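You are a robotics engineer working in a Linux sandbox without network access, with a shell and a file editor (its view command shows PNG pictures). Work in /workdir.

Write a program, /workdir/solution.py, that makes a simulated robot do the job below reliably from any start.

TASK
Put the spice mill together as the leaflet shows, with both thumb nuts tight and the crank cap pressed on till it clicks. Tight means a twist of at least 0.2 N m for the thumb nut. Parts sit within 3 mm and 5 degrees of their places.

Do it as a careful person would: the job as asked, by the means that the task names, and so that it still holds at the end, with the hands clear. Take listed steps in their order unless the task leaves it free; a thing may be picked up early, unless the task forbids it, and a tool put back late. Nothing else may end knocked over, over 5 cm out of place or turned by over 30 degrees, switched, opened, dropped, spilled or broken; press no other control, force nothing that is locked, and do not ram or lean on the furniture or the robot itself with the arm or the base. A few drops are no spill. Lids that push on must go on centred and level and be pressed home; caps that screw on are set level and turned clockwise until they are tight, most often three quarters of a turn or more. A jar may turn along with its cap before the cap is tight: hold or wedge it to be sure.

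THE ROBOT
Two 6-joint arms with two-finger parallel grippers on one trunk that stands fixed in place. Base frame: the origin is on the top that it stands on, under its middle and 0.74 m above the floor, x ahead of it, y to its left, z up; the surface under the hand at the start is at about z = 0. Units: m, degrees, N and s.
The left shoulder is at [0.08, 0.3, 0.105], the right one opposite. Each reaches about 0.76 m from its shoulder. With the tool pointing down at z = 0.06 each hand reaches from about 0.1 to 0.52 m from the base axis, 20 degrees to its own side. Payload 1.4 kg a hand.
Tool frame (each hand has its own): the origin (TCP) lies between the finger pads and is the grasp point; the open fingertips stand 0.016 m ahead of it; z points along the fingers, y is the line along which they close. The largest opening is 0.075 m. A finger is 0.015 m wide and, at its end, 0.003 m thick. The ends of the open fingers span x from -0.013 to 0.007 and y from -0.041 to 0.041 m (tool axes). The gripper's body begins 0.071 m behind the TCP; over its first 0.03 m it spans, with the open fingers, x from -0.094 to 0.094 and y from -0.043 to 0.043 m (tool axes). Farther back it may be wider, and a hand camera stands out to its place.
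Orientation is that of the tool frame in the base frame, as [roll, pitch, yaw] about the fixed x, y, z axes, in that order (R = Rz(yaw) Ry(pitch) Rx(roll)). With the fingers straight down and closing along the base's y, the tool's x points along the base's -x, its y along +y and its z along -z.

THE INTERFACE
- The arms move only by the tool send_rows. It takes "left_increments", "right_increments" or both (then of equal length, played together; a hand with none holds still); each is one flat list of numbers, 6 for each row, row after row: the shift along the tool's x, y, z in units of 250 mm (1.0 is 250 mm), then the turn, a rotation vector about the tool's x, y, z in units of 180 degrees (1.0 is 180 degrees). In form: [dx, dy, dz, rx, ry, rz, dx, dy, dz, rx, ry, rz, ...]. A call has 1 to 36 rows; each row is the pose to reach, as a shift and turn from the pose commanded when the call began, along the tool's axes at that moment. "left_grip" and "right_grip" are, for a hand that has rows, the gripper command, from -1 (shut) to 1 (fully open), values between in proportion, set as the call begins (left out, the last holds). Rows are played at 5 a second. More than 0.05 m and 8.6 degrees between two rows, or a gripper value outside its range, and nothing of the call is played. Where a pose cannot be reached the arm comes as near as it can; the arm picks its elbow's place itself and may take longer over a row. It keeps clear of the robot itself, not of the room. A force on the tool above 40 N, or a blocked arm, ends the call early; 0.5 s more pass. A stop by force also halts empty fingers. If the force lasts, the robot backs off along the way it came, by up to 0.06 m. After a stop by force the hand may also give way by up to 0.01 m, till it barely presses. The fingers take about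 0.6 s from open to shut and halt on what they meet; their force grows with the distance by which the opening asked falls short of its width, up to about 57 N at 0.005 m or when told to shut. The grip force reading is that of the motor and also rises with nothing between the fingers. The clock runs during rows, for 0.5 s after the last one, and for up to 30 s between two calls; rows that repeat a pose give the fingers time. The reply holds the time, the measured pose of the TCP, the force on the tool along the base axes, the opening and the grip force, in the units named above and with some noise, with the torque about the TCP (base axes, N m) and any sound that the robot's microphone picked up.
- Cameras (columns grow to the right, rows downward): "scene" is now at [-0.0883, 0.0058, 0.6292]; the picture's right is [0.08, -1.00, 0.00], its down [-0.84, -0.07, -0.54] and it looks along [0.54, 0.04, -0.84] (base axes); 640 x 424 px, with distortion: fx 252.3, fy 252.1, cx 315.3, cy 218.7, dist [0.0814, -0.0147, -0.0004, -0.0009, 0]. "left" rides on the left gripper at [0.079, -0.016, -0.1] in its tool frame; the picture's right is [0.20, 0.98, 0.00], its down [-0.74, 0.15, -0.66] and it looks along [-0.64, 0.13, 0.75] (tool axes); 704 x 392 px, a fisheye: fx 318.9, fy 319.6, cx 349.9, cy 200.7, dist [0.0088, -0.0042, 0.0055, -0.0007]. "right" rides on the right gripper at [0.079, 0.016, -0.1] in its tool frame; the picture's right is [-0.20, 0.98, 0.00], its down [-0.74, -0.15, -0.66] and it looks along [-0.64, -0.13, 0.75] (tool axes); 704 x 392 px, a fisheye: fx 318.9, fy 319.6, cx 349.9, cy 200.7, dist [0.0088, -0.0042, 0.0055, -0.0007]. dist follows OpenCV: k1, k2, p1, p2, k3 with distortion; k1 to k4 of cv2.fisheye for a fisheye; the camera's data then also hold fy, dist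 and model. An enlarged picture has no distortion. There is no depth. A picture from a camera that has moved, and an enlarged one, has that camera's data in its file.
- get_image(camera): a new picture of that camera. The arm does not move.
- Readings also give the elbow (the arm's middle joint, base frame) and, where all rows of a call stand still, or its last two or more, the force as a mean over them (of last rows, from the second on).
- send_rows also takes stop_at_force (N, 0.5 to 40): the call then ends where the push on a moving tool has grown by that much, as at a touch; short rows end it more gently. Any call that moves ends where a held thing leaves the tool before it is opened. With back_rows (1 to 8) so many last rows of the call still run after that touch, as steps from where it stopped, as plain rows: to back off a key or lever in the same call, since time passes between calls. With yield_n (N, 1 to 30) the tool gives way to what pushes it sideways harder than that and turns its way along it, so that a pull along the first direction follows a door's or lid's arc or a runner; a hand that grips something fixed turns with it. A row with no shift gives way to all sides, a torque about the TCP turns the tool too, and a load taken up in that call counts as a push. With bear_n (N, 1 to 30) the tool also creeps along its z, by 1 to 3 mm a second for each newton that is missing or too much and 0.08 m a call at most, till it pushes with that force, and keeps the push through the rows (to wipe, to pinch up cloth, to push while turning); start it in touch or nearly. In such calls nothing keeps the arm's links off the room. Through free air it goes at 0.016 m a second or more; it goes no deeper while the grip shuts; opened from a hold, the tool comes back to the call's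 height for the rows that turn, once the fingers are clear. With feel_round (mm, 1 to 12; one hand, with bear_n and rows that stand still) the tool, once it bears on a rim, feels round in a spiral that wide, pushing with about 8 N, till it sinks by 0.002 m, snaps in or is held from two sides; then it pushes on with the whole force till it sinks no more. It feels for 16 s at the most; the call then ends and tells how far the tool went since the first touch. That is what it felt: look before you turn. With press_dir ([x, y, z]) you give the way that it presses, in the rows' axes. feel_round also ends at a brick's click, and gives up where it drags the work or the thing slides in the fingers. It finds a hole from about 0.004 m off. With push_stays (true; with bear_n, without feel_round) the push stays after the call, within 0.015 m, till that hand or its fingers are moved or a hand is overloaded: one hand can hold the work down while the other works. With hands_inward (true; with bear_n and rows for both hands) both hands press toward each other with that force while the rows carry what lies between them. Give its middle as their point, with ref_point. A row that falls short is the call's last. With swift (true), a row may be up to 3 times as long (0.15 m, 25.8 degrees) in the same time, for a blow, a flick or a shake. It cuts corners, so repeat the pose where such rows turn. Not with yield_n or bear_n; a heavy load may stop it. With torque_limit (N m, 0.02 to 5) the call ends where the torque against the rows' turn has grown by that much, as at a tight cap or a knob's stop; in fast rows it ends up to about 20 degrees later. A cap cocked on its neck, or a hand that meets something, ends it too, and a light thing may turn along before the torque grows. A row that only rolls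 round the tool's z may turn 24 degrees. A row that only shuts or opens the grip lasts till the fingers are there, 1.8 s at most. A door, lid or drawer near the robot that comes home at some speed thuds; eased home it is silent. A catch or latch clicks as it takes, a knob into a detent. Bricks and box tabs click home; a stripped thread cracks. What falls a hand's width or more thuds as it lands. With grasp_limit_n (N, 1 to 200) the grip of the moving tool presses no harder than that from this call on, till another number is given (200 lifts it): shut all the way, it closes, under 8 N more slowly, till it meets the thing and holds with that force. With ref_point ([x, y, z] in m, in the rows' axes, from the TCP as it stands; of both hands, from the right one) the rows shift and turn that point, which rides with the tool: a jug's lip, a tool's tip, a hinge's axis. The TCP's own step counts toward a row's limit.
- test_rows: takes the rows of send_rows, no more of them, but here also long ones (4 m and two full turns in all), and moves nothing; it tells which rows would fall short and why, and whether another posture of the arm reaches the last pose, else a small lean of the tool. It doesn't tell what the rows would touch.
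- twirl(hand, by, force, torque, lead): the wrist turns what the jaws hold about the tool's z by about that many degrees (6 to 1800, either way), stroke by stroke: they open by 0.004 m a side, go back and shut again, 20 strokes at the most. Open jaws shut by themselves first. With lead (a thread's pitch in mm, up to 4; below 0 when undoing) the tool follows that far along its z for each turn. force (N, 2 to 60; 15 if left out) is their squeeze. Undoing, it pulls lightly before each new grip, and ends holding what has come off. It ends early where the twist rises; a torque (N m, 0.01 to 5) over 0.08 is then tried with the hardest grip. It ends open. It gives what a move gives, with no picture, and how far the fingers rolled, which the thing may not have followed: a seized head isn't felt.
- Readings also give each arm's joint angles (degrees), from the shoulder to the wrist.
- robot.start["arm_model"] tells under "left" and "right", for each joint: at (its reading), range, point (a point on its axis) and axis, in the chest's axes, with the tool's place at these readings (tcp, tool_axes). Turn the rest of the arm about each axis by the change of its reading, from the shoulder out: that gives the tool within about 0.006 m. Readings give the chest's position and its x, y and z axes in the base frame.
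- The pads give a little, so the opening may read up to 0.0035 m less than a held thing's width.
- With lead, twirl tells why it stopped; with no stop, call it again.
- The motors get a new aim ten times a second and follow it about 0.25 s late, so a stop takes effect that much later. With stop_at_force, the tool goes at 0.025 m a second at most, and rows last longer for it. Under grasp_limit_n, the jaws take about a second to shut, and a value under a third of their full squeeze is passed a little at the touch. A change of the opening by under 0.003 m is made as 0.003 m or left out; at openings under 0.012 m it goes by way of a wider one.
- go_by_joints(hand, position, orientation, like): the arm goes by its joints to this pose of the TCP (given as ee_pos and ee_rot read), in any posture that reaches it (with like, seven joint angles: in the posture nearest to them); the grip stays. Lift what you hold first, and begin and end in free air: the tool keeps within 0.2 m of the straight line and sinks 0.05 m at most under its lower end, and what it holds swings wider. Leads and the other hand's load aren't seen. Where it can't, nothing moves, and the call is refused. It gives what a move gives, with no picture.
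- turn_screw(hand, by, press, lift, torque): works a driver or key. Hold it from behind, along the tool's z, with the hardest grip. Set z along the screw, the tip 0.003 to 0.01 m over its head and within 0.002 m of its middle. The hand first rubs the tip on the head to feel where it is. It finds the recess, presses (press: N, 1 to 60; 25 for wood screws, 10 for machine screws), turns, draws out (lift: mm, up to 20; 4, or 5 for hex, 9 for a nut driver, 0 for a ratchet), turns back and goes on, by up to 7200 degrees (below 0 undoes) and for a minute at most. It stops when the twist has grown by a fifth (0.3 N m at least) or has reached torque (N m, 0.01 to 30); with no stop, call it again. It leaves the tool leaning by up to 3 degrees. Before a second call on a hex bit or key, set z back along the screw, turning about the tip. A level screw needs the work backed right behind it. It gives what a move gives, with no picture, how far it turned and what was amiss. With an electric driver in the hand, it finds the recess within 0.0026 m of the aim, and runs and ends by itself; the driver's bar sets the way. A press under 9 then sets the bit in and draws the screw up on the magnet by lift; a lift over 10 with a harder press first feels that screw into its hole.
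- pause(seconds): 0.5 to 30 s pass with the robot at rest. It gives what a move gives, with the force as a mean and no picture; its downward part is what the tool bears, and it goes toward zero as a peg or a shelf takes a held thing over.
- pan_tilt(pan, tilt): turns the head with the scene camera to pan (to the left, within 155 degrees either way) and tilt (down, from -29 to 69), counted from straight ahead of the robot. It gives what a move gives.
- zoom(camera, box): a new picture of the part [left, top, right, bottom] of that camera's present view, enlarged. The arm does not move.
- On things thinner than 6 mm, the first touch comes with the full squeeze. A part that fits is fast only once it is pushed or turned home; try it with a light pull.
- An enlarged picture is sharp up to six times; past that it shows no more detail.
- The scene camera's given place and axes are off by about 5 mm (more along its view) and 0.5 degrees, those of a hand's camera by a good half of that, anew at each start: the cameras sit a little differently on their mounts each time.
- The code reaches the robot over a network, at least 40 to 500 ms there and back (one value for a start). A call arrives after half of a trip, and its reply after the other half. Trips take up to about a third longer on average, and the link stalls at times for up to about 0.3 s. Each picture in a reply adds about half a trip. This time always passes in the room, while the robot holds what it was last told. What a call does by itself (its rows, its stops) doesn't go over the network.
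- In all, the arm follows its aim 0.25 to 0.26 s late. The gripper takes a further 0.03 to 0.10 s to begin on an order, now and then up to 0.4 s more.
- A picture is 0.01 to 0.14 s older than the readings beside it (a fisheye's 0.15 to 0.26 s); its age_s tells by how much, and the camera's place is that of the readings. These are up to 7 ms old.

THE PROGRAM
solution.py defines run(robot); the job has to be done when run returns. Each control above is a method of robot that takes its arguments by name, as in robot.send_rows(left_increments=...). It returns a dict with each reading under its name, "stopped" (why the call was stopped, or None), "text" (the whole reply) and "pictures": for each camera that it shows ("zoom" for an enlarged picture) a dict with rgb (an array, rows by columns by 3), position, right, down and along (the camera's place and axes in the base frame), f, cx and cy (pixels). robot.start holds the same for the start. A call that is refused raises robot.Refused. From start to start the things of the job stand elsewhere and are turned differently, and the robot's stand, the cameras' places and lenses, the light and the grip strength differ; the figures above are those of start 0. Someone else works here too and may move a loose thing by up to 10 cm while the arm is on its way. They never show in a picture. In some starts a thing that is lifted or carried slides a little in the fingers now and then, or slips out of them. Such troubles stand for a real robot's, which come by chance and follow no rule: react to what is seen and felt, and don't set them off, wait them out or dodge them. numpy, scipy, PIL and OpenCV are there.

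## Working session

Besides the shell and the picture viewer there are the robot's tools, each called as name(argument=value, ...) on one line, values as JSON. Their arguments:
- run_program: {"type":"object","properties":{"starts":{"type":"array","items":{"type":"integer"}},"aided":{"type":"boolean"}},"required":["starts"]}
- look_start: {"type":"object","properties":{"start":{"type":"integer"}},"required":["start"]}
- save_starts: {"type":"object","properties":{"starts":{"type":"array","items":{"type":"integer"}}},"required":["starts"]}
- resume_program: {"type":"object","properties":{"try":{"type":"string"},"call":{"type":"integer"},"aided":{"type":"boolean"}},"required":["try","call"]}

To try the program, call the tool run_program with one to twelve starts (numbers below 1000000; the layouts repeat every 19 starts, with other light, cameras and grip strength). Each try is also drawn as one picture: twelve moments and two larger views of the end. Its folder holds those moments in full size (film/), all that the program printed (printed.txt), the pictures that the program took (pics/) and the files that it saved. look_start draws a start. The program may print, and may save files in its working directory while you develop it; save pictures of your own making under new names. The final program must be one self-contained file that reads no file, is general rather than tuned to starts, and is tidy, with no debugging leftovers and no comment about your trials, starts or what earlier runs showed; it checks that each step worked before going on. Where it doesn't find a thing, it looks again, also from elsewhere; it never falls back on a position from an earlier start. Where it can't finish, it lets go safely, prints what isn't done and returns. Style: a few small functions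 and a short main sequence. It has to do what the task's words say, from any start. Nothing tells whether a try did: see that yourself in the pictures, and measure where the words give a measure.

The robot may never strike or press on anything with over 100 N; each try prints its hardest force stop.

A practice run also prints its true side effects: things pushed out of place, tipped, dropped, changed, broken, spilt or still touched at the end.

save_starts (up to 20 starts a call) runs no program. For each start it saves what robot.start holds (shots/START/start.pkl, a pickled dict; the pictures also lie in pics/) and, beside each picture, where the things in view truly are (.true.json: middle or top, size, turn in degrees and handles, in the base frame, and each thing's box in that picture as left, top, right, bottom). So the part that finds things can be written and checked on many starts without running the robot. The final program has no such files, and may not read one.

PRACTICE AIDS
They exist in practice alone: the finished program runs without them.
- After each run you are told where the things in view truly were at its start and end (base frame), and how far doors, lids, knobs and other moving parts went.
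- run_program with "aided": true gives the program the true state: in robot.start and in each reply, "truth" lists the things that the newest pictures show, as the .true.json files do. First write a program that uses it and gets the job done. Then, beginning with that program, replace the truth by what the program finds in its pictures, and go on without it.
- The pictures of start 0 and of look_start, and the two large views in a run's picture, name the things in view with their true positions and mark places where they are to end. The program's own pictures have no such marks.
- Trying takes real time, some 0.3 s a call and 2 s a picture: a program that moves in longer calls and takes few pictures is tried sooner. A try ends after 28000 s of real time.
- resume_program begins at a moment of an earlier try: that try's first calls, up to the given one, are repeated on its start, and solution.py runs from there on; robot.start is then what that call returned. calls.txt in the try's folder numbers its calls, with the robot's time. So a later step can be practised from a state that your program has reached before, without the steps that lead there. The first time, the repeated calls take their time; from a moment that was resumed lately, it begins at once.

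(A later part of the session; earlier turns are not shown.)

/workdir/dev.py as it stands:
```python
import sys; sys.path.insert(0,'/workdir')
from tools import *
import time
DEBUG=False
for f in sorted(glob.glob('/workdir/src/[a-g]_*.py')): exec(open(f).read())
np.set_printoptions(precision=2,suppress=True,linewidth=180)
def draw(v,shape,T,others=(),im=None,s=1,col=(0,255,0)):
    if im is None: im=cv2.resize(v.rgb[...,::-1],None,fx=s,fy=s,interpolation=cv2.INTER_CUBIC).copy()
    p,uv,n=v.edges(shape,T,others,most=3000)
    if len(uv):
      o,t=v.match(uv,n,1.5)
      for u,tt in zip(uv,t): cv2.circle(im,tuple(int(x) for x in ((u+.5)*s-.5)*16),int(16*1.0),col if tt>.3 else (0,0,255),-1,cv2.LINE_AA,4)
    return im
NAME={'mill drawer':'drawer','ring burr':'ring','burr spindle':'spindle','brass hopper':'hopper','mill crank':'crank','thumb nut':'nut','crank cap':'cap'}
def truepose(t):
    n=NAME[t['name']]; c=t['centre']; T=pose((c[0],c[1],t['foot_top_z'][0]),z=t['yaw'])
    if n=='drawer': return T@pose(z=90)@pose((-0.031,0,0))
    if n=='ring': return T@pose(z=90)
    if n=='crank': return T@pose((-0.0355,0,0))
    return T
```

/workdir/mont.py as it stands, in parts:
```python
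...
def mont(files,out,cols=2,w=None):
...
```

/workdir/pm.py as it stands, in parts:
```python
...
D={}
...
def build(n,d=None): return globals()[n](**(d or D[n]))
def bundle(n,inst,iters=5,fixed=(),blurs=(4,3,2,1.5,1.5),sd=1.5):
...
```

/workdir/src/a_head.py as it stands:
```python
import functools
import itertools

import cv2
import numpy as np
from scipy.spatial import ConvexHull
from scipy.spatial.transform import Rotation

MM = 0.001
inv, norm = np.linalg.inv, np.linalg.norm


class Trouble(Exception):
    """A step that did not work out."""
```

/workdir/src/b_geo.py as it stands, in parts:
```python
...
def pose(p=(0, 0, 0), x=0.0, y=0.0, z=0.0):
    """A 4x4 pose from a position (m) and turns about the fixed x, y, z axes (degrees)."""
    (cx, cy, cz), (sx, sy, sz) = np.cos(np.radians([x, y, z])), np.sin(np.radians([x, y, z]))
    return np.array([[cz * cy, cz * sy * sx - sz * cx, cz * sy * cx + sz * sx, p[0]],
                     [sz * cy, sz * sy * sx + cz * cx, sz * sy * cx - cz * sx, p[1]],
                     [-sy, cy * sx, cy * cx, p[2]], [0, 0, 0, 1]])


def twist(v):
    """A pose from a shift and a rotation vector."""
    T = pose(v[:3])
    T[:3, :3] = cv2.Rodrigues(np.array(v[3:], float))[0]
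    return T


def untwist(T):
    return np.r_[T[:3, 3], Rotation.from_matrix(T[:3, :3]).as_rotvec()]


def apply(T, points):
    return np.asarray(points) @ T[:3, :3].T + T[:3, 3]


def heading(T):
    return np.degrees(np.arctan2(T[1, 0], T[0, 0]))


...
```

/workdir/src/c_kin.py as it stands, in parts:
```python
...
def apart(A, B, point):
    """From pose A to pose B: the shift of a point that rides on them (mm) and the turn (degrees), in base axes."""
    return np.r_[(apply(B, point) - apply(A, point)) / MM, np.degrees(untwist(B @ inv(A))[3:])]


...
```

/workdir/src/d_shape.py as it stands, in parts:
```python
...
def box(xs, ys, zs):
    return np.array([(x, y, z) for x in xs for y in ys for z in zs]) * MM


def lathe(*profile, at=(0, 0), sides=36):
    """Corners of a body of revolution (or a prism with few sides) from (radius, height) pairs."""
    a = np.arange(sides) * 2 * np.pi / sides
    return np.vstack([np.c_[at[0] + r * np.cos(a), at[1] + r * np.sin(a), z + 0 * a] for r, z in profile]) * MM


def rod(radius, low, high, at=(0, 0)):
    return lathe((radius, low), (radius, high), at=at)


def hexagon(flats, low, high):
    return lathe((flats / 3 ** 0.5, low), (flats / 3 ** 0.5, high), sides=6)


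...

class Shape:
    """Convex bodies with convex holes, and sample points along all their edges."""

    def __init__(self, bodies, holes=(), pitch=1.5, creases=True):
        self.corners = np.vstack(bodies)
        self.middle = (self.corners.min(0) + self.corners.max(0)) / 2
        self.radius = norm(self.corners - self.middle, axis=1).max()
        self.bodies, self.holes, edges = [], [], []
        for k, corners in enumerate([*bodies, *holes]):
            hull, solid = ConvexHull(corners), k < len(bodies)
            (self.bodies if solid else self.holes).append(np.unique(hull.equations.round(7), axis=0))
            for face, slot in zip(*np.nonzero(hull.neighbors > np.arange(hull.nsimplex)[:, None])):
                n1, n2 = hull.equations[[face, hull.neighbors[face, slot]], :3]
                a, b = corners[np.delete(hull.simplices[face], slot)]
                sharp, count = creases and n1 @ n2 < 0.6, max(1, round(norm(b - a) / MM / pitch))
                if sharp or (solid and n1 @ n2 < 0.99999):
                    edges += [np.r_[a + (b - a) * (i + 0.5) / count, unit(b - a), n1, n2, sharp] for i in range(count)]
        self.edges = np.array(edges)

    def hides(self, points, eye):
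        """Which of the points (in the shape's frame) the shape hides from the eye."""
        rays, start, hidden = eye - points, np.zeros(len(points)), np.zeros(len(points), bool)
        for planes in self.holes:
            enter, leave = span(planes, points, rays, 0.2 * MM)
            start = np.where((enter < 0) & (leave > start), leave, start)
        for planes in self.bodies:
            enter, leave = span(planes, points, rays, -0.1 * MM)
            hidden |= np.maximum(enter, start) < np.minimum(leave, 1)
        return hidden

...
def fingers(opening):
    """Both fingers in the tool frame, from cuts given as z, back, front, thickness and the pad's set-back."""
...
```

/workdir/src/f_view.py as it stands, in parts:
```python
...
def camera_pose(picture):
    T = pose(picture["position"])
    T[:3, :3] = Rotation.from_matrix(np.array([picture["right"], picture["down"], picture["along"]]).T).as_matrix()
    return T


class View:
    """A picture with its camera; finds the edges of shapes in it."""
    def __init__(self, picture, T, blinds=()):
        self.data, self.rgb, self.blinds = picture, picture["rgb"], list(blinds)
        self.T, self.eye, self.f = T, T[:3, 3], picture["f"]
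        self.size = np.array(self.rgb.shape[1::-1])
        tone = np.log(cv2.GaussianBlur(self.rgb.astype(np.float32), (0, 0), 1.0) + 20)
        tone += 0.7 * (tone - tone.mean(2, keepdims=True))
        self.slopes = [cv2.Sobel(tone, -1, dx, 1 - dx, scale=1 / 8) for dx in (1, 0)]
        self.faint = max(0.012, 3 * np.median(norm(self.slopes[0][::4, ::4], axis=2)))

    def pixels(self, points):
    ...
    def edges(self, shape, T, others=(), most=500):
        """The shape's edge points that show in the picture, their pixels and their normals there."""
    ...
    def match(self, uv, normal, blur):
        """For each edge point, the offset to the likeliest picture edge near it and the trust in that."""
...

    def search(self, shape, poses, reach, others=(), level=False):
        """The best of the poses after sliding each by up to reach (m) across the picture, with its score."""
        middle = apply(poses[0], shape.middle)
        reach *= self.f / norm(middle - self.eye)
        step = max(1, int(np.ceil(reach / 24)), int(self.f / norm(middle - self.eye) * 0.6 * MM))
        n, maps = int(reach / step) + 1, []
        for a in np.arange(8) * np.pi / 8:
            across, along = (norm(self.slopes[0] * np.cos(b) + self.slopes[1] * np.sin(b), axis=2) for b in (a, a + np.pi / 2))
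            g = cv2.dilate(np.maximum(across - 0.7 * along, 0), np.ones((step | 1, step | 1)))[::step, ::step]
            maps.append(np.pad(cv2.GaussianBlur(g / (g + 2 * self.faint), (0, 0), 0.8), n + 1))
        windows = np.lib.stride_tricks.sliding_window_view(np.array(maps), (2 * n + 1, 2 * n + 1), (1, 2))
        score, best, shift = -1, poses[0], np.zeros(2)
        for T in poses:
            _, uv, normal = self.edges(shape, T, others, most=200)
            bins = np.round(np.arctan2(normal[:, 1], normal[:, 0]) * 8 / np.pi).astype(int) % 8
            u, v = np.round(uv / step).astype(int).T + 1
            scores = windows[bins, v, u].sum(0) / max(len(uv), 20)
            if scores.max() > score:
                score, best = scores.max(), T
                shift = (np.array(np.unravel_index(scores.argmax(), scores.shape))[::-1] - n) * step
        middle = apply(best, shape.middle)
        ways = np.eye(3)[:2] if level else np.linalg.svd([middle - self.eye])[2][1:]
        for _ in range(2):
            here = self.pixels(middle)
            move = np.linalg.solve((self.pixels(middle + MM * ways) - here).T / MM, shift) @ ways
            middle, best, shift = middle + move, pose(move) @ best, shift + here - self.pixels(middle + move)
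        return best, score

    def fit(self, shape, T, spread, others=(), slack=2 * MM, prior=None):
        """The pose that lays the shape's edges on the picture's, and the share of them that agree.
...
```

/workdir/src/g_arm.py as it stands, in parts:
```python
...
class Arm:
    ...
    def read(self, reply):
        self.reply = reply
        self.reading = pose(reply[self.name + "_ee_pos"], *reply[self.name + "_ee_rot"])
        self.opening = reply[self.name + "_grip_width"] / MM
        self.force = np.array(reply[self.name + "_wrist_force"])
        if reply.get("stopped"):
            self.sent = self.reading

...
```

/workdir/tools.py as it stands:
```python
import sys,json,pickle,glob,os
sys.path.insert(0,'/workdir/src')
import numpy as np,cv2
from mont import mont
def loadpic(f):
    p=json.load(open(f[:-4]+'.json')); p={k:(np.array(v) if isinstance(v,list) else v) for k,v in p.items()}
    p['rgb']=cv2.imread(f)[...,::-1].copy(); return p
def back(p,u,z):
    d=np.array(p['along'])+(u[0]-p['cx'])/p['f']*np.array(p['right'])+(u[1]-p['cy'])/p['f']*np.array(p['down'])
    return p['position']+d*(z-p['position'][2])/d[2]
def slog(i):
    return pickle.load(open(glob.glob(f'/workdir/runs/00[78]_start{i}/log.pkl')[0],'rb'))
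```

View /workdir/tmp/a.png

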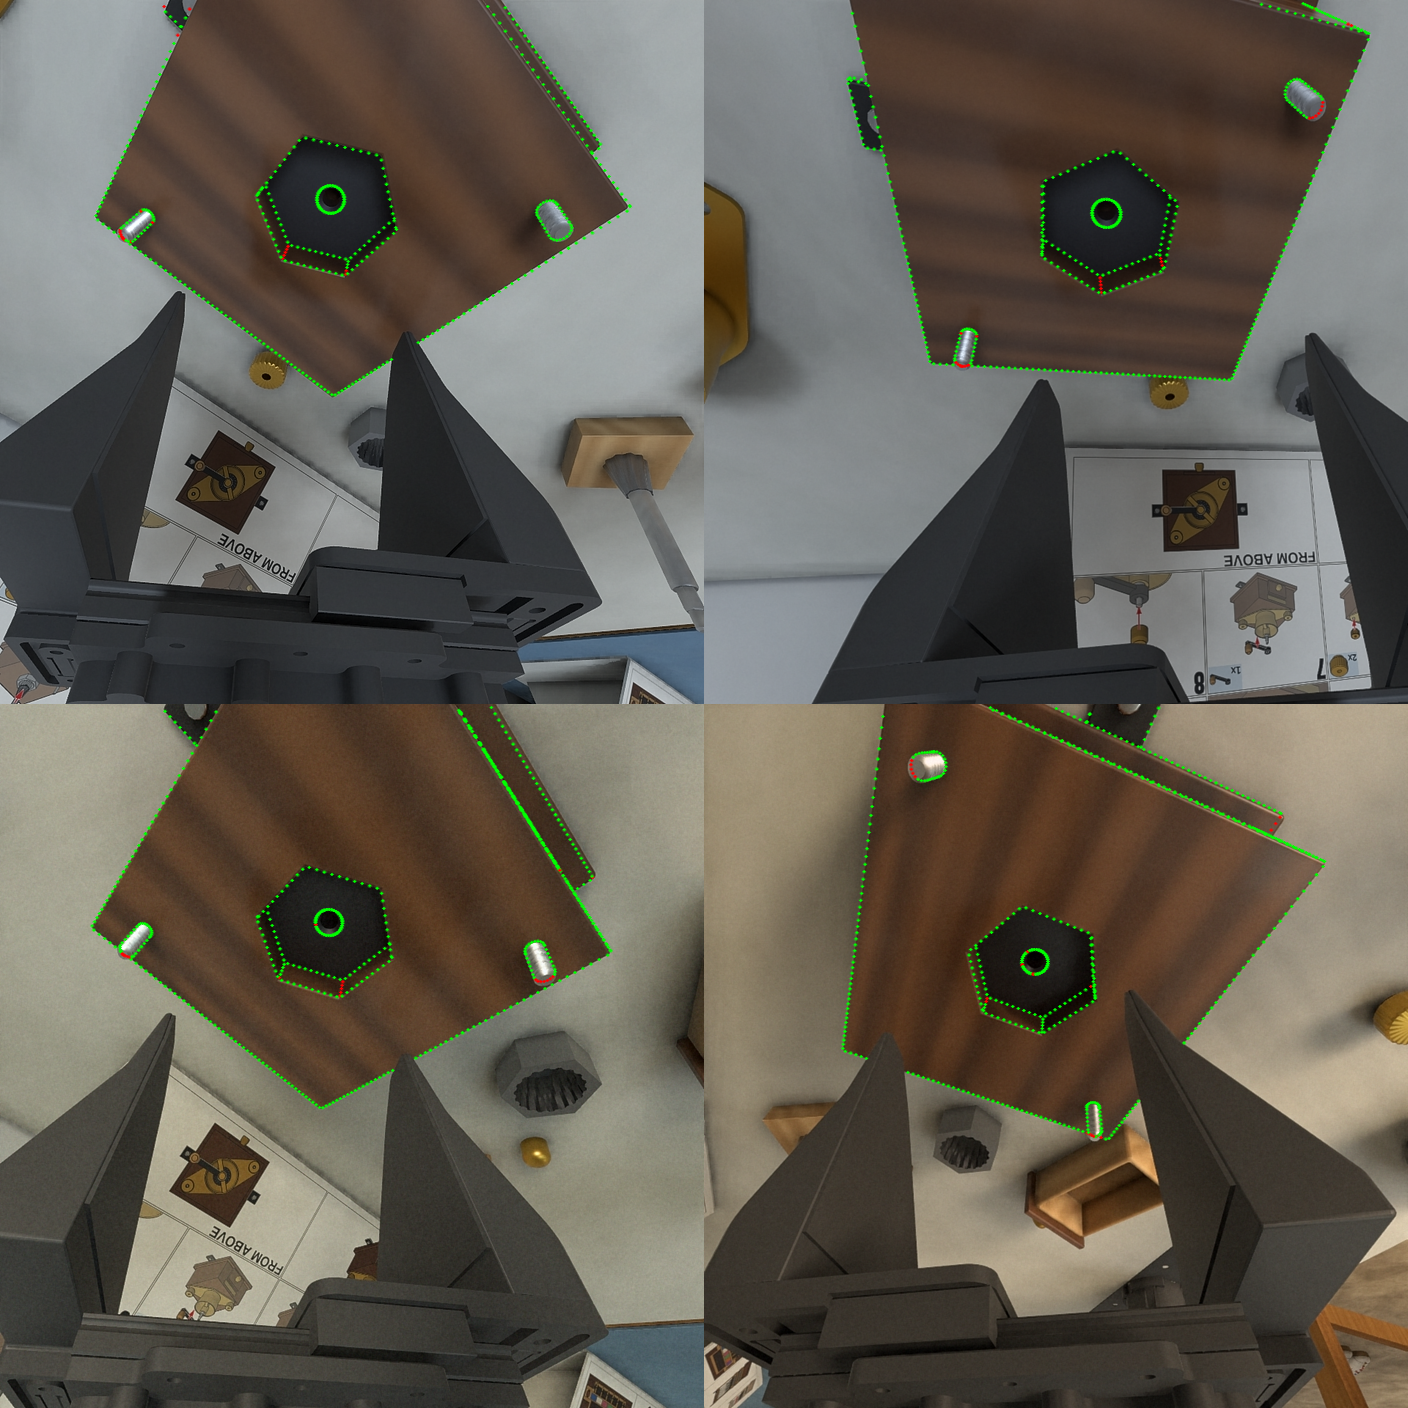

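```bash
cd /workdir && cat > tmp/bm.py <<'E'
import sys; sys.path.insert(0,'/workdir')
from pm import *
D['mill'].update(s=50.91,s1=91,s2=1.8,st=94,l0=54.5,l1=69,sh=48,ph=11.3)
M=pose((0.3255,-0.02,0)); inst=[]; sh=build('mill')
for st in (4,13):
    log,pics=pickle.load(open(f'runs/017_start{st}/log.pkl','rb'))
    for pic,C,T,w in pics[::2]:
        v=View(pic,C,[(fingers(round(w)),T)]); U,s=v.search(sh,[M],0.008); U,q=v.fit(sh,U,[10]*3+[5]*3,slack=4*MM); U,q=v.fit(sh,U,[10]*3+[5]*3,slack=1*MM)
        if q>.65: inst.append(dict(v=v,T=U,spread=[10]*3+[5]*3))
old=pickle.load(open('tmp/inst.pkl','rb'))
sc=lambda n:[dict(v=View(I['pic'],I['corr']@camera_pose(I['pic'])),T=I['T'],spread=I['spread']) for I in old[n]]
bundle('mill',inst+sc('mill'),fixed=('s','h2','hz'),iters=6)
log=pickle.load(open('runs/009_start3/log.pkl','rb'))
truth=[t for t in slog(3)[0]['truth'] if t['name'] in NAME]; ims=[]
for name,n in NAME.items():
    sh=build(n); inst=[]
    for tag,h,rd,r in log:
        if tag!=name or 'zoom' not in r['pictures']: continue
        pic=r['pictures']['zoom']; T=pose(rd[h+'_ee_pos'],*rd[h+'_ee_rot']); v=View(pic,camera_pose(pic),[(fingers(75),T)])
        t=min((t for t in truth if t['name']==name),key=lambda t:norm(t['centre']-T[:3,3])); P=truepose(t)
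        U,s=v.search(sh,[pose((0,0,dz))@P@pose(z=a) for dz in (-.008,0,.008) for a in (-3,0,3)],0.025); U,q=v.fit(sh,U,[5,5,5,2,2,3],slack=2*MM); U,q=v.fit(sh,U,[5,5,5,2,2,3],slack=1*MM); print(n,round(q,2),apart(P,U,(0,0,0)))
        inst.append(dict(v=v,T=U,spread=[5,5,5,2,2,3],b=1.3))
    bundle(n,inst+sc(n)[:12],iters=6,fixed={'hopper':('u0','bw','bz')}.get(n,()))
    sh=build(n); ims+=[draw(I['v'],sh,I['T']) for I in inst[1:3]]
mont(ims,'tmp/a.png',4,480)
E
rm tmp/a.png; time python3 tmp/bm.py
```

```text
mill 34 q 0.889 {'w': 67.7, 'h': 74.82, 'pw': 75.56, 'ph': 11.25, 's': 50.91, 'sr': 2.91, 's1': 93.08, 's2': 2.08, 'st': 94.55, 'af': 45.12, 'fl': 61.96, 'hr': 5.28, 'h2': 3.4, 'hz': 59.5, 'lw': 35.17, 'l0': 54.55, 'l1': 69.37, 'sw': 29.48, 'sh': 47.9, 'bw': 12.19, 'bl': 97.53, 'bh': 3.28} last 0.07
drawer 0.58 [-5.78  6.01  0.8   1.86  0.52  1.49]
drawer 0.64 [-4.19  3.54  1.32  1.67  0.39  0.67]
drawer 0.6 [-3.55  8.72  2.42  0.3   0.54  0.61]
drawer 15 q 0.734 {'l': 89.25, 'w': 28.18, 'h': 31.18, 't': 3.64, 'f': 1.07, 'pt': 6.09, 'pw': 32.14, 'ph': 37.55, 'kz': 19.21, 'k0': 4.66, 'k1': 9.77, 'k2': 10.96, 'kl': 17.02} last 0.49
ring 0.72 [-0.31 11.75 -1.28  1.34  1.06  0.8 ]
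ring 0.73 [-1.1   9.44  2.28  1.94  0.95  0.75]
ring 0.75 [ 2.88 14.67  2.69  1.59  1.03  0.17]
ring 15 q 0.784 {'af': 44.05, 'h': 25.29, 'r': 17.73} last 0.02
spindle 0.71 [-7.63  3.1  -2.19  0.92  1.15  4.73]
spindle 0.7 [-4.75  2.85 -1.88  1.52  1.46 -0.53]
spindle 0.58 [-8.01  4.15 -4.62  0.13  1.69 -0.33]
spindle 15 q 0.745 {'cr': 12.12, 'ct': 32.78, 'ctr': 6.93, 'sr': 5.98, 'sh': 90.3, 'af': 8.0, 'hh': 100.62, 'tr': 3.29, 'th': 108.5} last 0.08
hopper 0.59 [-1.95 -2.83 -1.22  0.86 -0.69  0.69]
hopper 0.67 [-4.53 -3.98  4.63  2.23  0.58  0.13]
hopper 0.59 [-1.98 -2.95 -1.2  -0.62  1.35 -0.62]
hopper 15 q 0.839 {'s': 72.21, 'el': 82.95, 'ew': 12.04, 'ml': 4.92, 'mw': 35.42, 'ft': 2.37, 'hr': 3.77, 'c0': 29.86, 'c1': 33.88, 'ch': 47.78, 'ci': 33.94, 'ur': 10.63, 'u0': 40, 'u1': 62.7, 'br': 6.31, 'bw': 4, 'bz': 48} last 0.09
crank 0.82 [ 2.29 -7.18 -2.26 -0.21  1.92 -0.03]
crank 0.83 [ 0.92 -9.14  0.48 -0.93  1.85  0.15]
crank 0.84 [ 1.45 -7.33  0.63 -0.73  1.85 -0.4 ]
crank 15 q 0.87 {'hr': 9.93, 'hh': 10.77, 'af': 8.37, 'aw': 5.92, 'a0': 0.67, 'a1': 4.1, 'al': 73.51, 'kx': 69.98, 'k0': 5.76, 'k1': 10.39, 'kz1': 13.38, 'kz2': 27.22, 'k3': 7.12, 'kh': 31.63} last 0.38
nut 0.68 [-1.53 12.38  5.64 -0.83 -2.14 -0.82]
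nut 0.75 [-1.54  8.55 11.15  0.82 -3.66  2.13]
nut 0.75 [ 4.29 16.04 14.41 -3.4   0.96  0.86]
nut 0.75 [-2.41  2.4  -1.3   0.24  1.08  0.22]
nut 0.71 [-3.52  1.34  3.73  3.26 -1.5  -1.14]
nut 0.72 [-1.18  3.08  3.77 -4.46  0.67  1.38]
nut 18 q 0.816 {'r': 12.75, 'h1': 16.3, 'r2': 12.02, 'h': 17.6, 'hr': 3.26, 'z0': 4.8} last 0.09
cap 0.88 [-8.87  3.56  2.49  0.9   2.98 -1.69]
cap 0.88 [-6.04  0.03  5.42  0.01  2.78  1.04]
cap 0.93 [-6.35  8.99  7.25  2.1   2.73 -2.7 ]
cap 15 q 0.929 {'r': 8.58, 'h1': 12.96, 'r2': 7.62, 'h2': 15.49, 'r3': 4.5, 'h3': 17.1, 'h': 18.0} last 0.01
real	1m41.920s
user	1m39.554s
sys	0m1.017s
```

View /workdir/tmp/a.png

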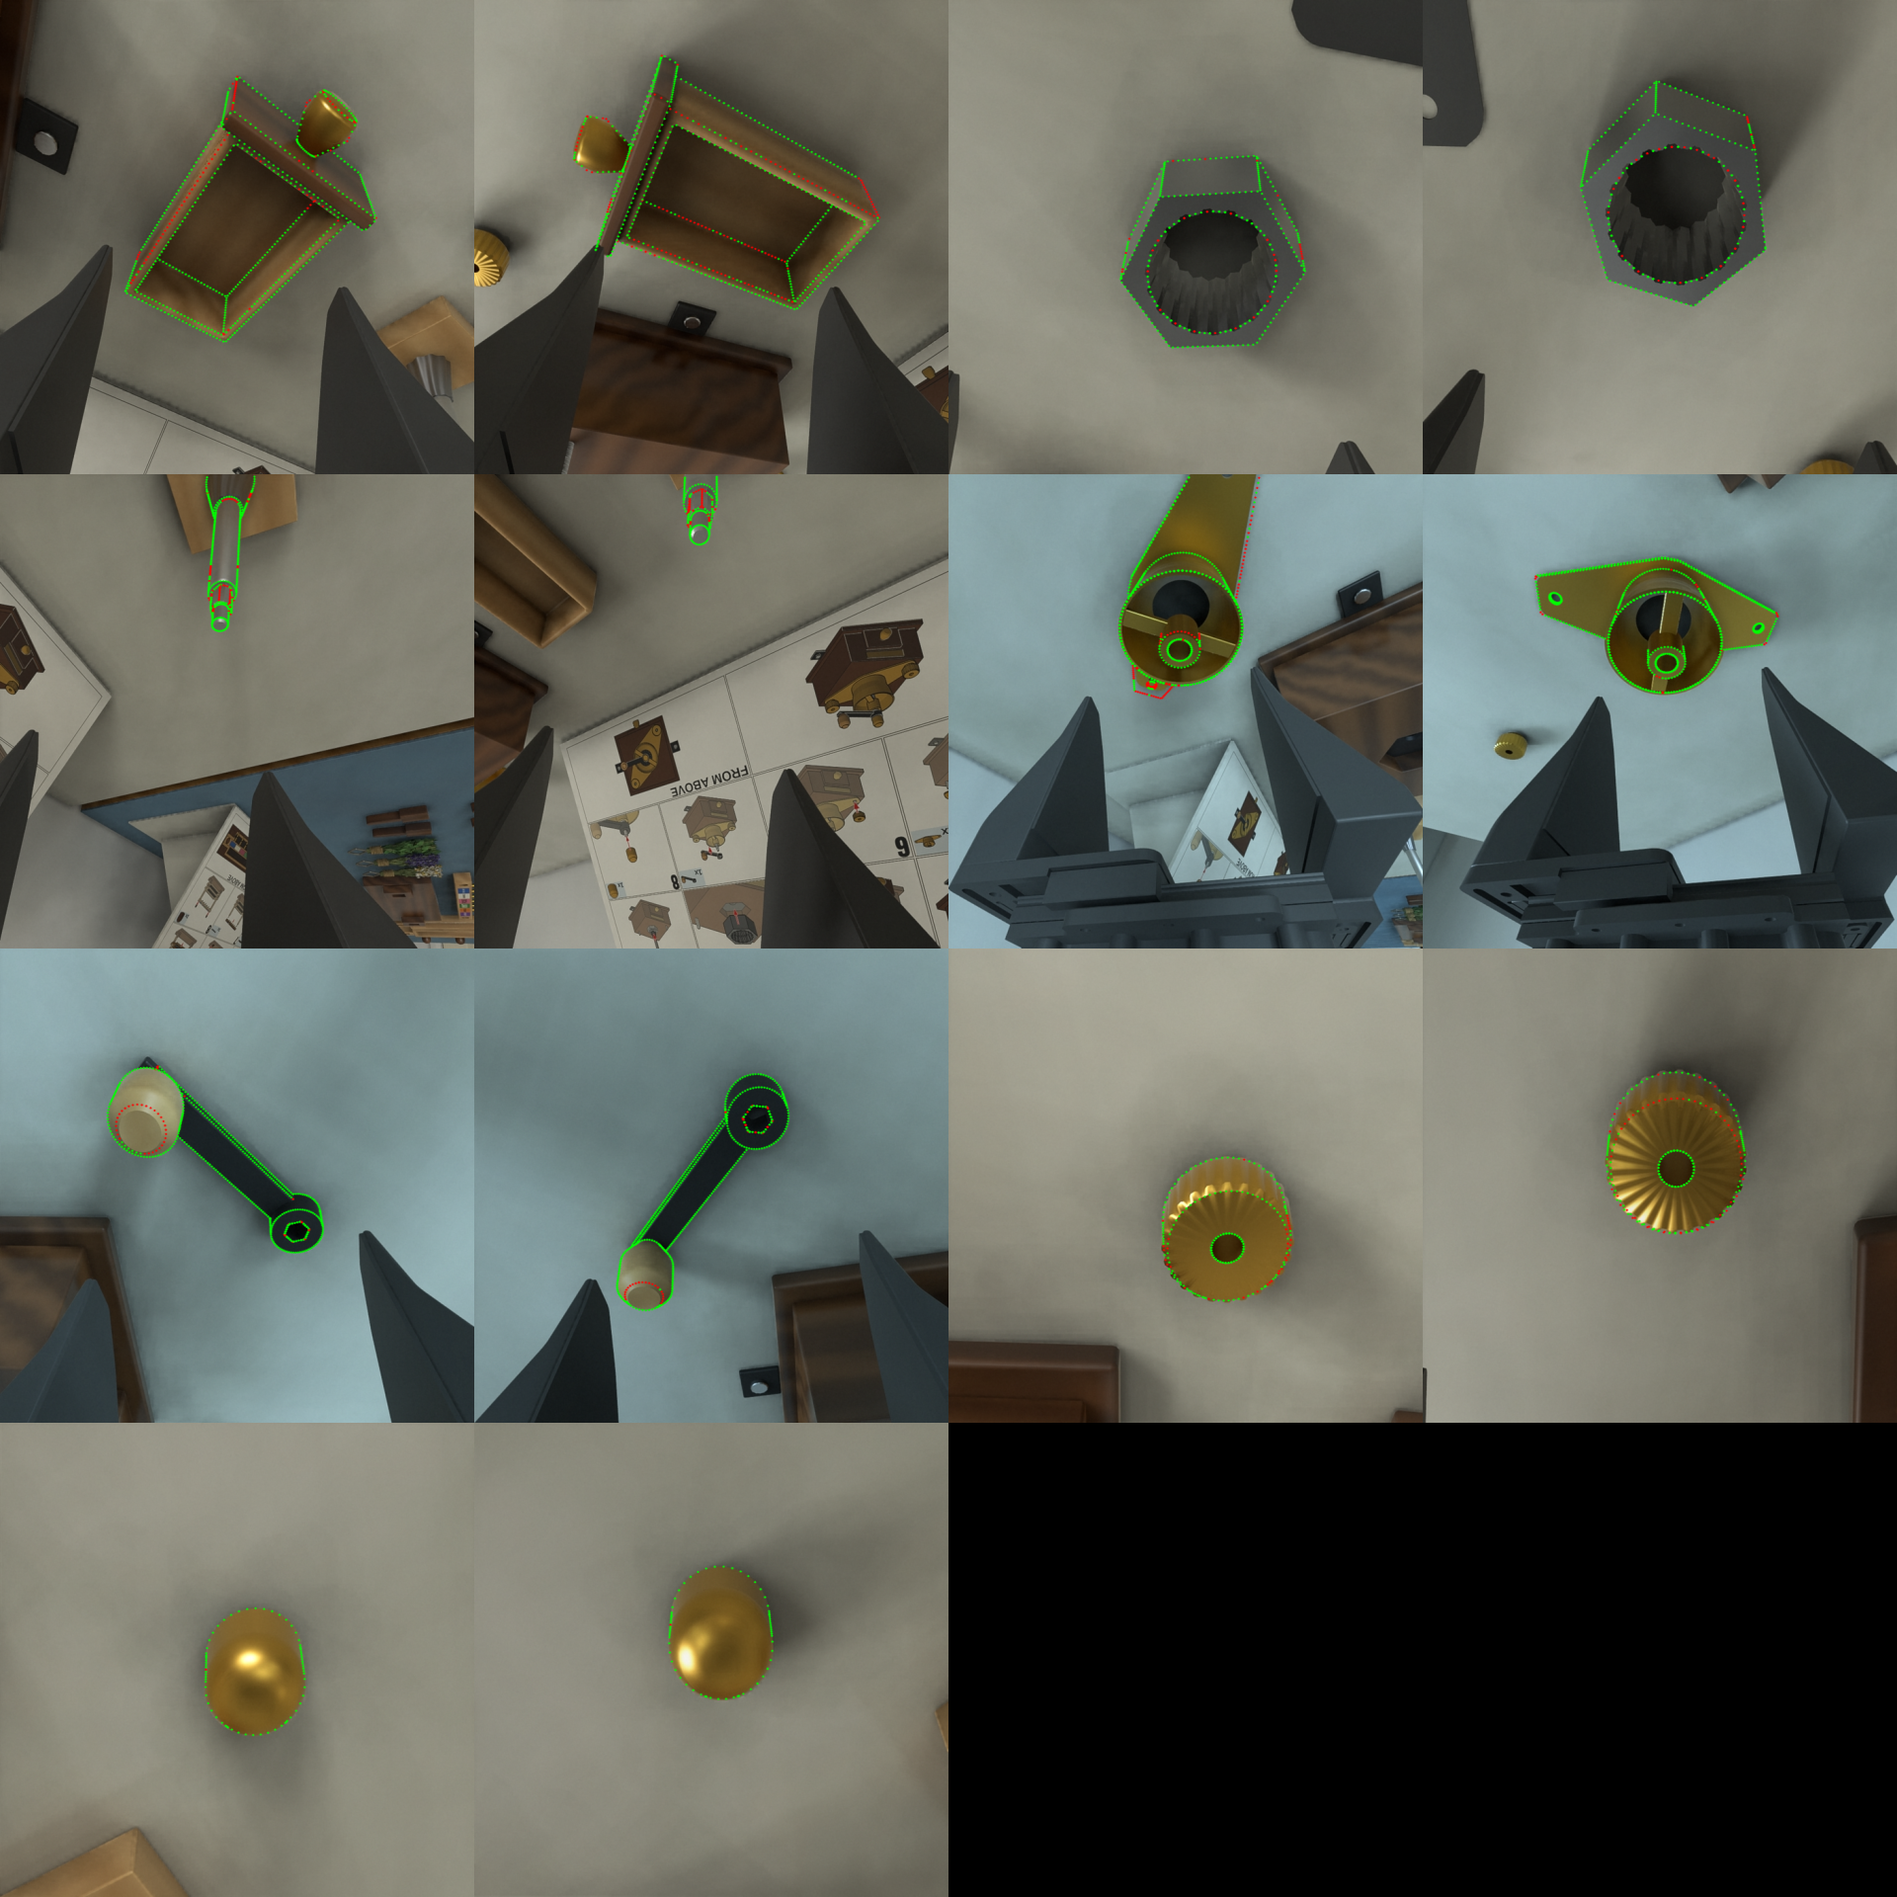

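```bash
cd /workdir && python3 - <<'E'
s=open('src/d_shape.py').read()
s=s.replace('''class Shape:''','''def skin(corners, pitch):
    """Points all over a convex body, about a pitch (mm) apart."""
    points = []
    for a, b, c in corners[ConvexHull(corners).simplices]:
        n = int(max(norm(b - a), norm(c - a), norm(c - b)) / MM / pitch) + 1
        points += [a + (b - a) * i / n + (c - a) * j / n for i in range(n + 1) for j in range(n + 1 - i)]
    points = np.array(points)[np.argsort(-norm(points - corners.mean(0), axis=1))]
    return points[np.unique((points / MM / pitch).round(), axis=0, return_index=True)[1]]


class Shape:''')
s=s.replace('''        self.corners = np.vstack(bodies)
''','''        self.pieces, self.corners = bodies, np.vstack(bodies)
''')
s=s.replace('''    def hides(''','''    @functools.cached_property
    def cloud(self):
        return np.vstack([skin(corners, 9) for corners in self.pieces])

    def hides(''')
open('src/d_shape.py','w').write(s)

s=open('src/f_view.py').read()
a=s.index('    def search(')
s=s[:a]+'''    def windows(self, step, n):
        """Coarse maps of the edges in eight directions, as windows of n cells to each side."""
        if step not in self.maps:
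            across = [norm(self.slopes[0] * math.cos(a) + self.slopes[1] * math.sin(a), axis=2) for a in np.arange(8) * np.pi / 8]
            clean = [cv2.dilate(np.maximum(across[k] - 0.7 * across[k - 4], 0), np.ones((step | 1, step | 1))) for k in range(8)]
            self.maps[step] = np.array([cv2.GaussianBlur((g / (g + 2 * self.faint))[::step, ::step], (0, 0), 0.8) for g in clean])
        padded = np.pad(self.maps[step], ((0, 0), (n, n + 1), (n, n + 1)))
        return np.lib.stride_tricks.sliding_window_view(padded, (2 * n + 1, 2 * n + 1), (1, 2))

    def search(self, shape, poses, reach, others=(), level=False):
        """Slides each pose by up to reach (mm) across the picture to where it fits best; gives them best first."""
        scale = self.f * MM / norm(apply(poses[0], shape.middle) - self.eye)
        step = max(1, int(np.ceil(reach * scale / 24)), int(0.6 * scale))
        n, found = int(reach * scale / step) + 1, []
        windows = self.windows(step, n)
        for T in poses:
            _, uv, normal = self.edges(shape, T, others, most=200)
            bins = np.round(np.arctan2(normal[:, 1], normal[:, 0]) * 8 / np.pi).astype(int) % 8
            u, v = np.round(uv / step).astype(int).T
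            scores = windows[bins, v, u].sum(0) / max(len(uv), 20)
            middle = apply(T, self.anchor(shape, T, _))
            goal = self.pixels(middle) + (np.array(np.unravel_index(scores.argmax(), scores.shape))[::-1] - n) * step
            ways = np.eye(3)[:2] if level else np.linalg.svd([middle - self.eye])[2][1:]
            for _ in range(2):
                here = self.pixels(middle)
                move = np.linalg.lstsq((self.pixels(middle + MM * ways) - here).T / MM, goal - here, rcond=None)[0] @ ways
                middle, T = middle + move, pose(move) @ T
            found.append((scores.max(), T))
        return [T for _, T in sorted(found, key=lambda pair: -pair[0])]

    def anchor(self, shape, T, points):
        return points.mean(0) if len(points) else shape.middle

    def fit(self, shape, T, prior, doubt, frame, others=(), slack=2.0):
        """The pose near T that lays the shape's edges on the picture's, and the share of them that agree.

        doubt tells how far the prior pose may be off along (mm) and about (degrees) the axes of the frame."""
        stiffness = 1 / (np.array(doubt) * UNITS + 1e-7)
        first = max(2.0, slack * MM * self.f / norm(apply(T, shape.middle) - self.eye))
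        for blur in np.r_[np.geomspace(first, 1.5, 6), 1.5, 1.5]:
            points, uv, normal = self.edges(shape, T, others)
            if len(points) < 12:
                return T, 0.0
            offset, trust = self.match(uv, normal, blur)
            local = apply(inv(frame) @ T, points)
            rates = np.array([((self.pixels(apply(frame @ twist(d * 1e-5), local)) - uv) * normal).sum(1) for d in np.eye(6)]).T / 1e-5
            step, drift = np.zeros(6), untwist(inv(frame) @ T @ inv(prior) @ frame)
            for _ in range(4):
                weight = np.sqrt(trust / (1 + (2 * (offset - rates @ step) / blur) ** 2) * min(1, 60 / len(uv))) / (0.5 * blur)
                step = np.linalg.lstsq(np.vstack([rates * weight[:, None], np.diag(stiffness)]),
                                       np.r_[offset * weight, -drift * stiffness], rcond=None)[0]
            T = frame @ twist(step) @ inv(frame) @ T
        return T, trust.mean()

    def locate(self, shape, prior, doubt, frame=None, others=(), guesses=12, fits=3):
        """Like fit, but from the best of several guesses within the doubt."""
        frame = prior if frame is None else frame
        spread = np.array(doubt) * UNITS
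        poses = [frame @ twist(d * spread) @ inv(frame) @ prior for d in SCATTER[:guesses]]
        reach = 2 * max(doubt[:3]) + 2
        starts = self.search(shape, poses, reach, others, level=doubt[2] == 0)[:fits] + [prior]
        slack = min(3.0, 0.06 * shape.radius / MM + 0.3)
        results = [self.fit(shape, T, prior, doubt, frame, others, slack) for T in starts]
        return max(results, key=lambda result: result[1])


UNITS = np.repeat([MM, np.pi / 180], 3)
SCATTER = np.vstack([np.zeros(6), np.random.default_rng(0).uniform(-1.2, 1.2, (99, 6))])


'''
s=s.replace("self.data, self.rgb, self.blinds = picture, picture[\"rgb\"], list(blinds)","self.data, self.rgb, self.blinds, self.maps = picture, picture[\"rgb\"], list(blinds), {}")
open('src/f_view.py','w').write(s)
E
sed -i '2a import math' src/a_head.py
cat > src/e_parts.py <<'E'
# ---------------------------------------------------------------- the things on the table

STUDS = [(50.9, -50.9), (-50.9, 50.9)]
MILL = Shape([box((-67.7, 67.7), (-67.7, 67.7), (11.3, 74.8)), box((-75.6, 75.6), (-75.6, 75.6), (0, 11.3)),
              box((-12.2, 12.2), (-97.5, 97.5), (0, 3.3)),
              *[lathe((2.9, 74.8), (2.9, 93), (2.1, 94.6), at=at, sides=16) for at in STUDS]],
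             [hexagon(45.1, 62, 74.8), rod(5.3, 61.99, 62), box((-67.7, -67.69), (-35.2, 35.2), (54.5, 69.4)),
              box((-67.7, 20), (-29.5, 29.5), (11.3, 47.9))], pitch=2.5)
DRAWER = Shape([box((3, 91.5), (-27.3, 27.3), (0, 32)), box((-3, 3), (-32, 32), (0, 39.3)),
                apply(pose((-3 * MM, 0, 19.8 * MM), y=-90), lathe((5.2, 0), (8.9, 13.9), (6.9, 18.1)))],
               [box((6.3, 88.2), (-24, 24), (2.3, 32))], pitch=2)
RING = Shape([hexagon(44.05, 0, 25.3)], [rod(17.7, 25.29, 25.3)])
SPINDLE = Shape([lathe((12.1, 8), (6.9, 32.8)), rod(6, 32.8, 90.3), hexagon(8, 90.3, 100.6), rod(3.3, 100.6, 108.5)], pitch=1)
HOPPER = Shape([np.vstack([box((-83, 83), (-12, 12), (0, 2.4)), box((-4.9, 4.9), (-35.4, 35.4), (0, 2.4))]),
                lathe((29.9, 2.4), (33.9, 47.8)), rod(10.63, 47.3, 62.7)],
               [rod(3.8, 0, 2.4, (72.1, 0)), rod(3.8, 0, 2.4, (-72.1, 0)), rod(6.3, 62.69, 62.7)], pitch=2)
NUT = Shape([lathe((12.75, 4.8), (12.75, 16.3), (12, 17.6)), rod(7, 0, 4.8)], [rod(3.25, 17.59, 17.6)], pitch=1)
CRANK = Shape([rod(9.93, 0, 10.8), box((0, 73.5), (-5.9, 5.9), (0.6, 4.1)),
               lathe((5.8, 4.1), (10.4, 13.4), (10.4, 27.2), (7.1, 31.6), at=(70, 0))], [hexagon(8.4, 10.79, 10.8)], pitch=1)
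CAP = Shape([lathe((8.6, 0), (8.6, 13), (7.6, 15.5), (4.5, 17.1), (0.5, 18))], pitch=1)
BLOCK = Shape([box((-30, 30), (-30, 30), (0, 16))], pitch=2)
LEAFLET = Shape([np.vstack([box((0, 2), (-210, 210), (0, 1)), box((90, 92), (-210, 210), (264, 265)),
                            box((191, 193), (-210, 210), (0, 1))])], pitch=6)


@dataclasses.dataclass(eq=False)
class Thing:
    """Something on the table, with its pose. The other fields tell how a part is handled (mm, degrees)."""
    name: str
    shape: Shape
    T: np.ndarray = None
    seat: np.ndarray = None       # its place in the mill's frame
    entry: tuple = (0, 0, 0)      # from the seat to where it is clear of the mill
    turns: int = 1                # in how many turned positions it is the same
    width: float = 0              # between the fingers
    tips: float = 0               # how low on it the fingertips reach
    headings: tuple = ALL_ROUND   # of the hand on it
    fitted: bool = False


def new_parts():
    def seat(x, y, z, turn=0):
        return pose(np.array([x, y, z]) * MM, z=turn)
    across = tuple(a for a in ALL_ROUND if abs((a + 90) % 180 - 90) <= 45)
    return [Thing("drawer", DRAWER, None, seat(-70.7, 0, 11.3), (-92, 0, 0), 1, 64, 9, (0, 180)),
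            Thing("ring burr", RING, None, seat(0, 0, 62), (0, 0, 13), 6, 44, 15.5, ALL_ROUND[::4]),
            Thing("spindle", SPINDLE, None, seat(0, 0, 54, -90), (0, 0, 34), 6, 12, 66),
            Thing("hopper", HOPPER, None, seat(0, 0, 74.8, -45), (0, 0, 90), 2, 21, 50),
            *[Thing("thumb nut", NUT, None, seat(*at, 77.2), (0, 0, 18), 24, 26, 4.5) for at in STUDS],
            Thing("crank", CRANK, None, seat(0, 0, 144.3, -90), (0, 0, 20), 1, 20, 2, across),
            Thing("crank cap", CAP, None, seat(0, 0, 155), (0, 0, 9), 24, 17, 2)]


class Room:
    """What a hand must keep clear of: the table, the robot's posts and the things, as boxes."""

    def __init__(self, things):
        posts = [box((0, 120), (y - 55, y + 55), (0, 170)) for y in (300, -300)] + [box((-130, -50), (-40, 40), (0, 700))]
        pieces = [(np.eye(4), corners) for corners in (box((-900, 900), (-900, 900), (-99, 0)), *posts)]
        for thing in things:
            steps = leaflet_steps() if thing.shape is LEAFLET else thing.shape.pieces
            pieces += [(thing.T, corners) for corners in steps]
        self.frames = np.array([inv(T @ pose((c.min(0) + c.max(0)) / 2))[:3] for T, c in pieces], np.float32)
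        self.halves = np.array([np.ptp(c, axis=0) / 2 for _, c in pieces], np.float32)

    def gap(self, T, points):
        """The least distance (mm) from the boxes to points given in the frame T."""
        frames = self.frames @ T.astype(np.float32)
        outside = np.maximum(abs(frames[..., :3] @ points.T.astype(np.float32) + frames[..., 3:]) - self.halves[..., None], 0)
        return float(np.sqrt((outside ** 2).sum(1).min())) / MM


def leaflet_steps():
    return [box((z * 0.34, 193), (-210, 210), (0, z + 22)) for z in range(0, 265, 22)]


@functools.cache
def hand_cloud(side, opening):
    """Points on the fingers (but for their very tips), the gripper and the camera, in the tool frame."""
    reach, camera = max(opening / 2 + 25, 50), -16 * side
    blocks = [box((-95, 15), (-reach, reach), (-100, -58)), box((-85, 0), (-40, 40), (-200, -100)),
              box((15, 96), (camera - 20, camera + 20), (-130, -82))]
    tips = fingers(opening).cloud
    return np.vstack([tips[tips[:, 2] < 12 * MM] - (0, 0, 4 * MM), *[skin(corners, 15) for corners in blocks]])


E
sed -i '1i import dataclasses' src/a_head.py; sed -i 's/^MM = 0.001/MM = 0.001\nALL_ROUND = tuple(range(0, 360, 15))/' src/a_head.py; head -14 src/a_head.py
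python3 - <<'E'
import sys; sys.path.insert(0,'/workdir')
from dev import *
print(len(hand_cloud(1,50)),len(fingers(50).cloud),len(HOPPER.cloud),len(DRAWER.cloud))
# what lies in front of the slot, and where is the leaflet
old=pickle.load(open('/workdir/tmp/inst.pkl','rb'))
for I in old['mill']:
    M=I['T']; out=[]
    for t in slog(I['start'])[0]['truth']:
        p=apply(inv(M),t['centre'])*1000
        if -260<p[0]<-60 and abs(p[1])<100: out.append((t['name'],p[:2].round()))
    print(I['start'],M[:2,3].round(4)*1000,round(heading(M),1),out)
print([t for t in slog(3)[0]['truth'] if t['name']=='leaflet'])
E
```

```text
import dataclasses
import functools
import itertools
import math

import cv2
import numpy as np
from scipy.spatial import ConvexHull
from scipy.spatial.transform import Rotation

MM = 0.001
ALL_ROUND = tuple(range(0, 360, 15))
inv, norm = np.linalg.inv, np.linalg.norm

682 228 355 315
0 [324.8 180. ] -0.2 [('mill drawer', array([-194.,  -23.]))]
1 [325.7 -69.2] -0.1 [('mill drawer', array([-150.,    4.]))]
2 [ 326. -120.] 0.0 []
3 [325.5 -19.6] -0.2 [('thumb nut', array([-115.,   97.]))]
4 [326.2 -19.6] -0.2 [('mill crank', array([-223.,  -21.]))]
5 [326.3  30.7] -0.2 [('thumb nut', array([-182.,   47.]))]
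6 [325.8  29.9] -0.4 []
8 [325.9 -69.2] -0.1 [('mill crank', array([-155.,  -96.]))]
9 [324.4 179.7] 0.1 [('mill drawer', array([-178.,  -31.]))]
10 [275.3  29.9] -0.2 [('crank cap', array([-114.,  -54.]))]
11 [325.5 -19.5] -0.3 [('thumb nut', array([-154.,   23.]))]
12 [326.4 -19.5] -0.3 [('thumb nut', array([-143.,  -51.]))]
13 [324.7 -19.8] -0.2 [('thumb nut', array([-196.,  -25.]))]
14 [324.7 -68.9] -0.2 [('mill drawer', array([-199.,   10.]))]
15 [325.5 -69.3] -0.1 [('ring burr', array([-153.,   24.]))]
16 [324.7 -69.9] 0.1 [('ring burr', array([-154.,  -23.]))]
17 [325.9 180.2] -0.2 [('mill crank', array([-173.,  -76.])), ('thumb nut', array([-130.,    2.]))]
18 [325.7 -19.5] -0.1 [('thumb nut', array([-138.,  -84.]))]
[]
```

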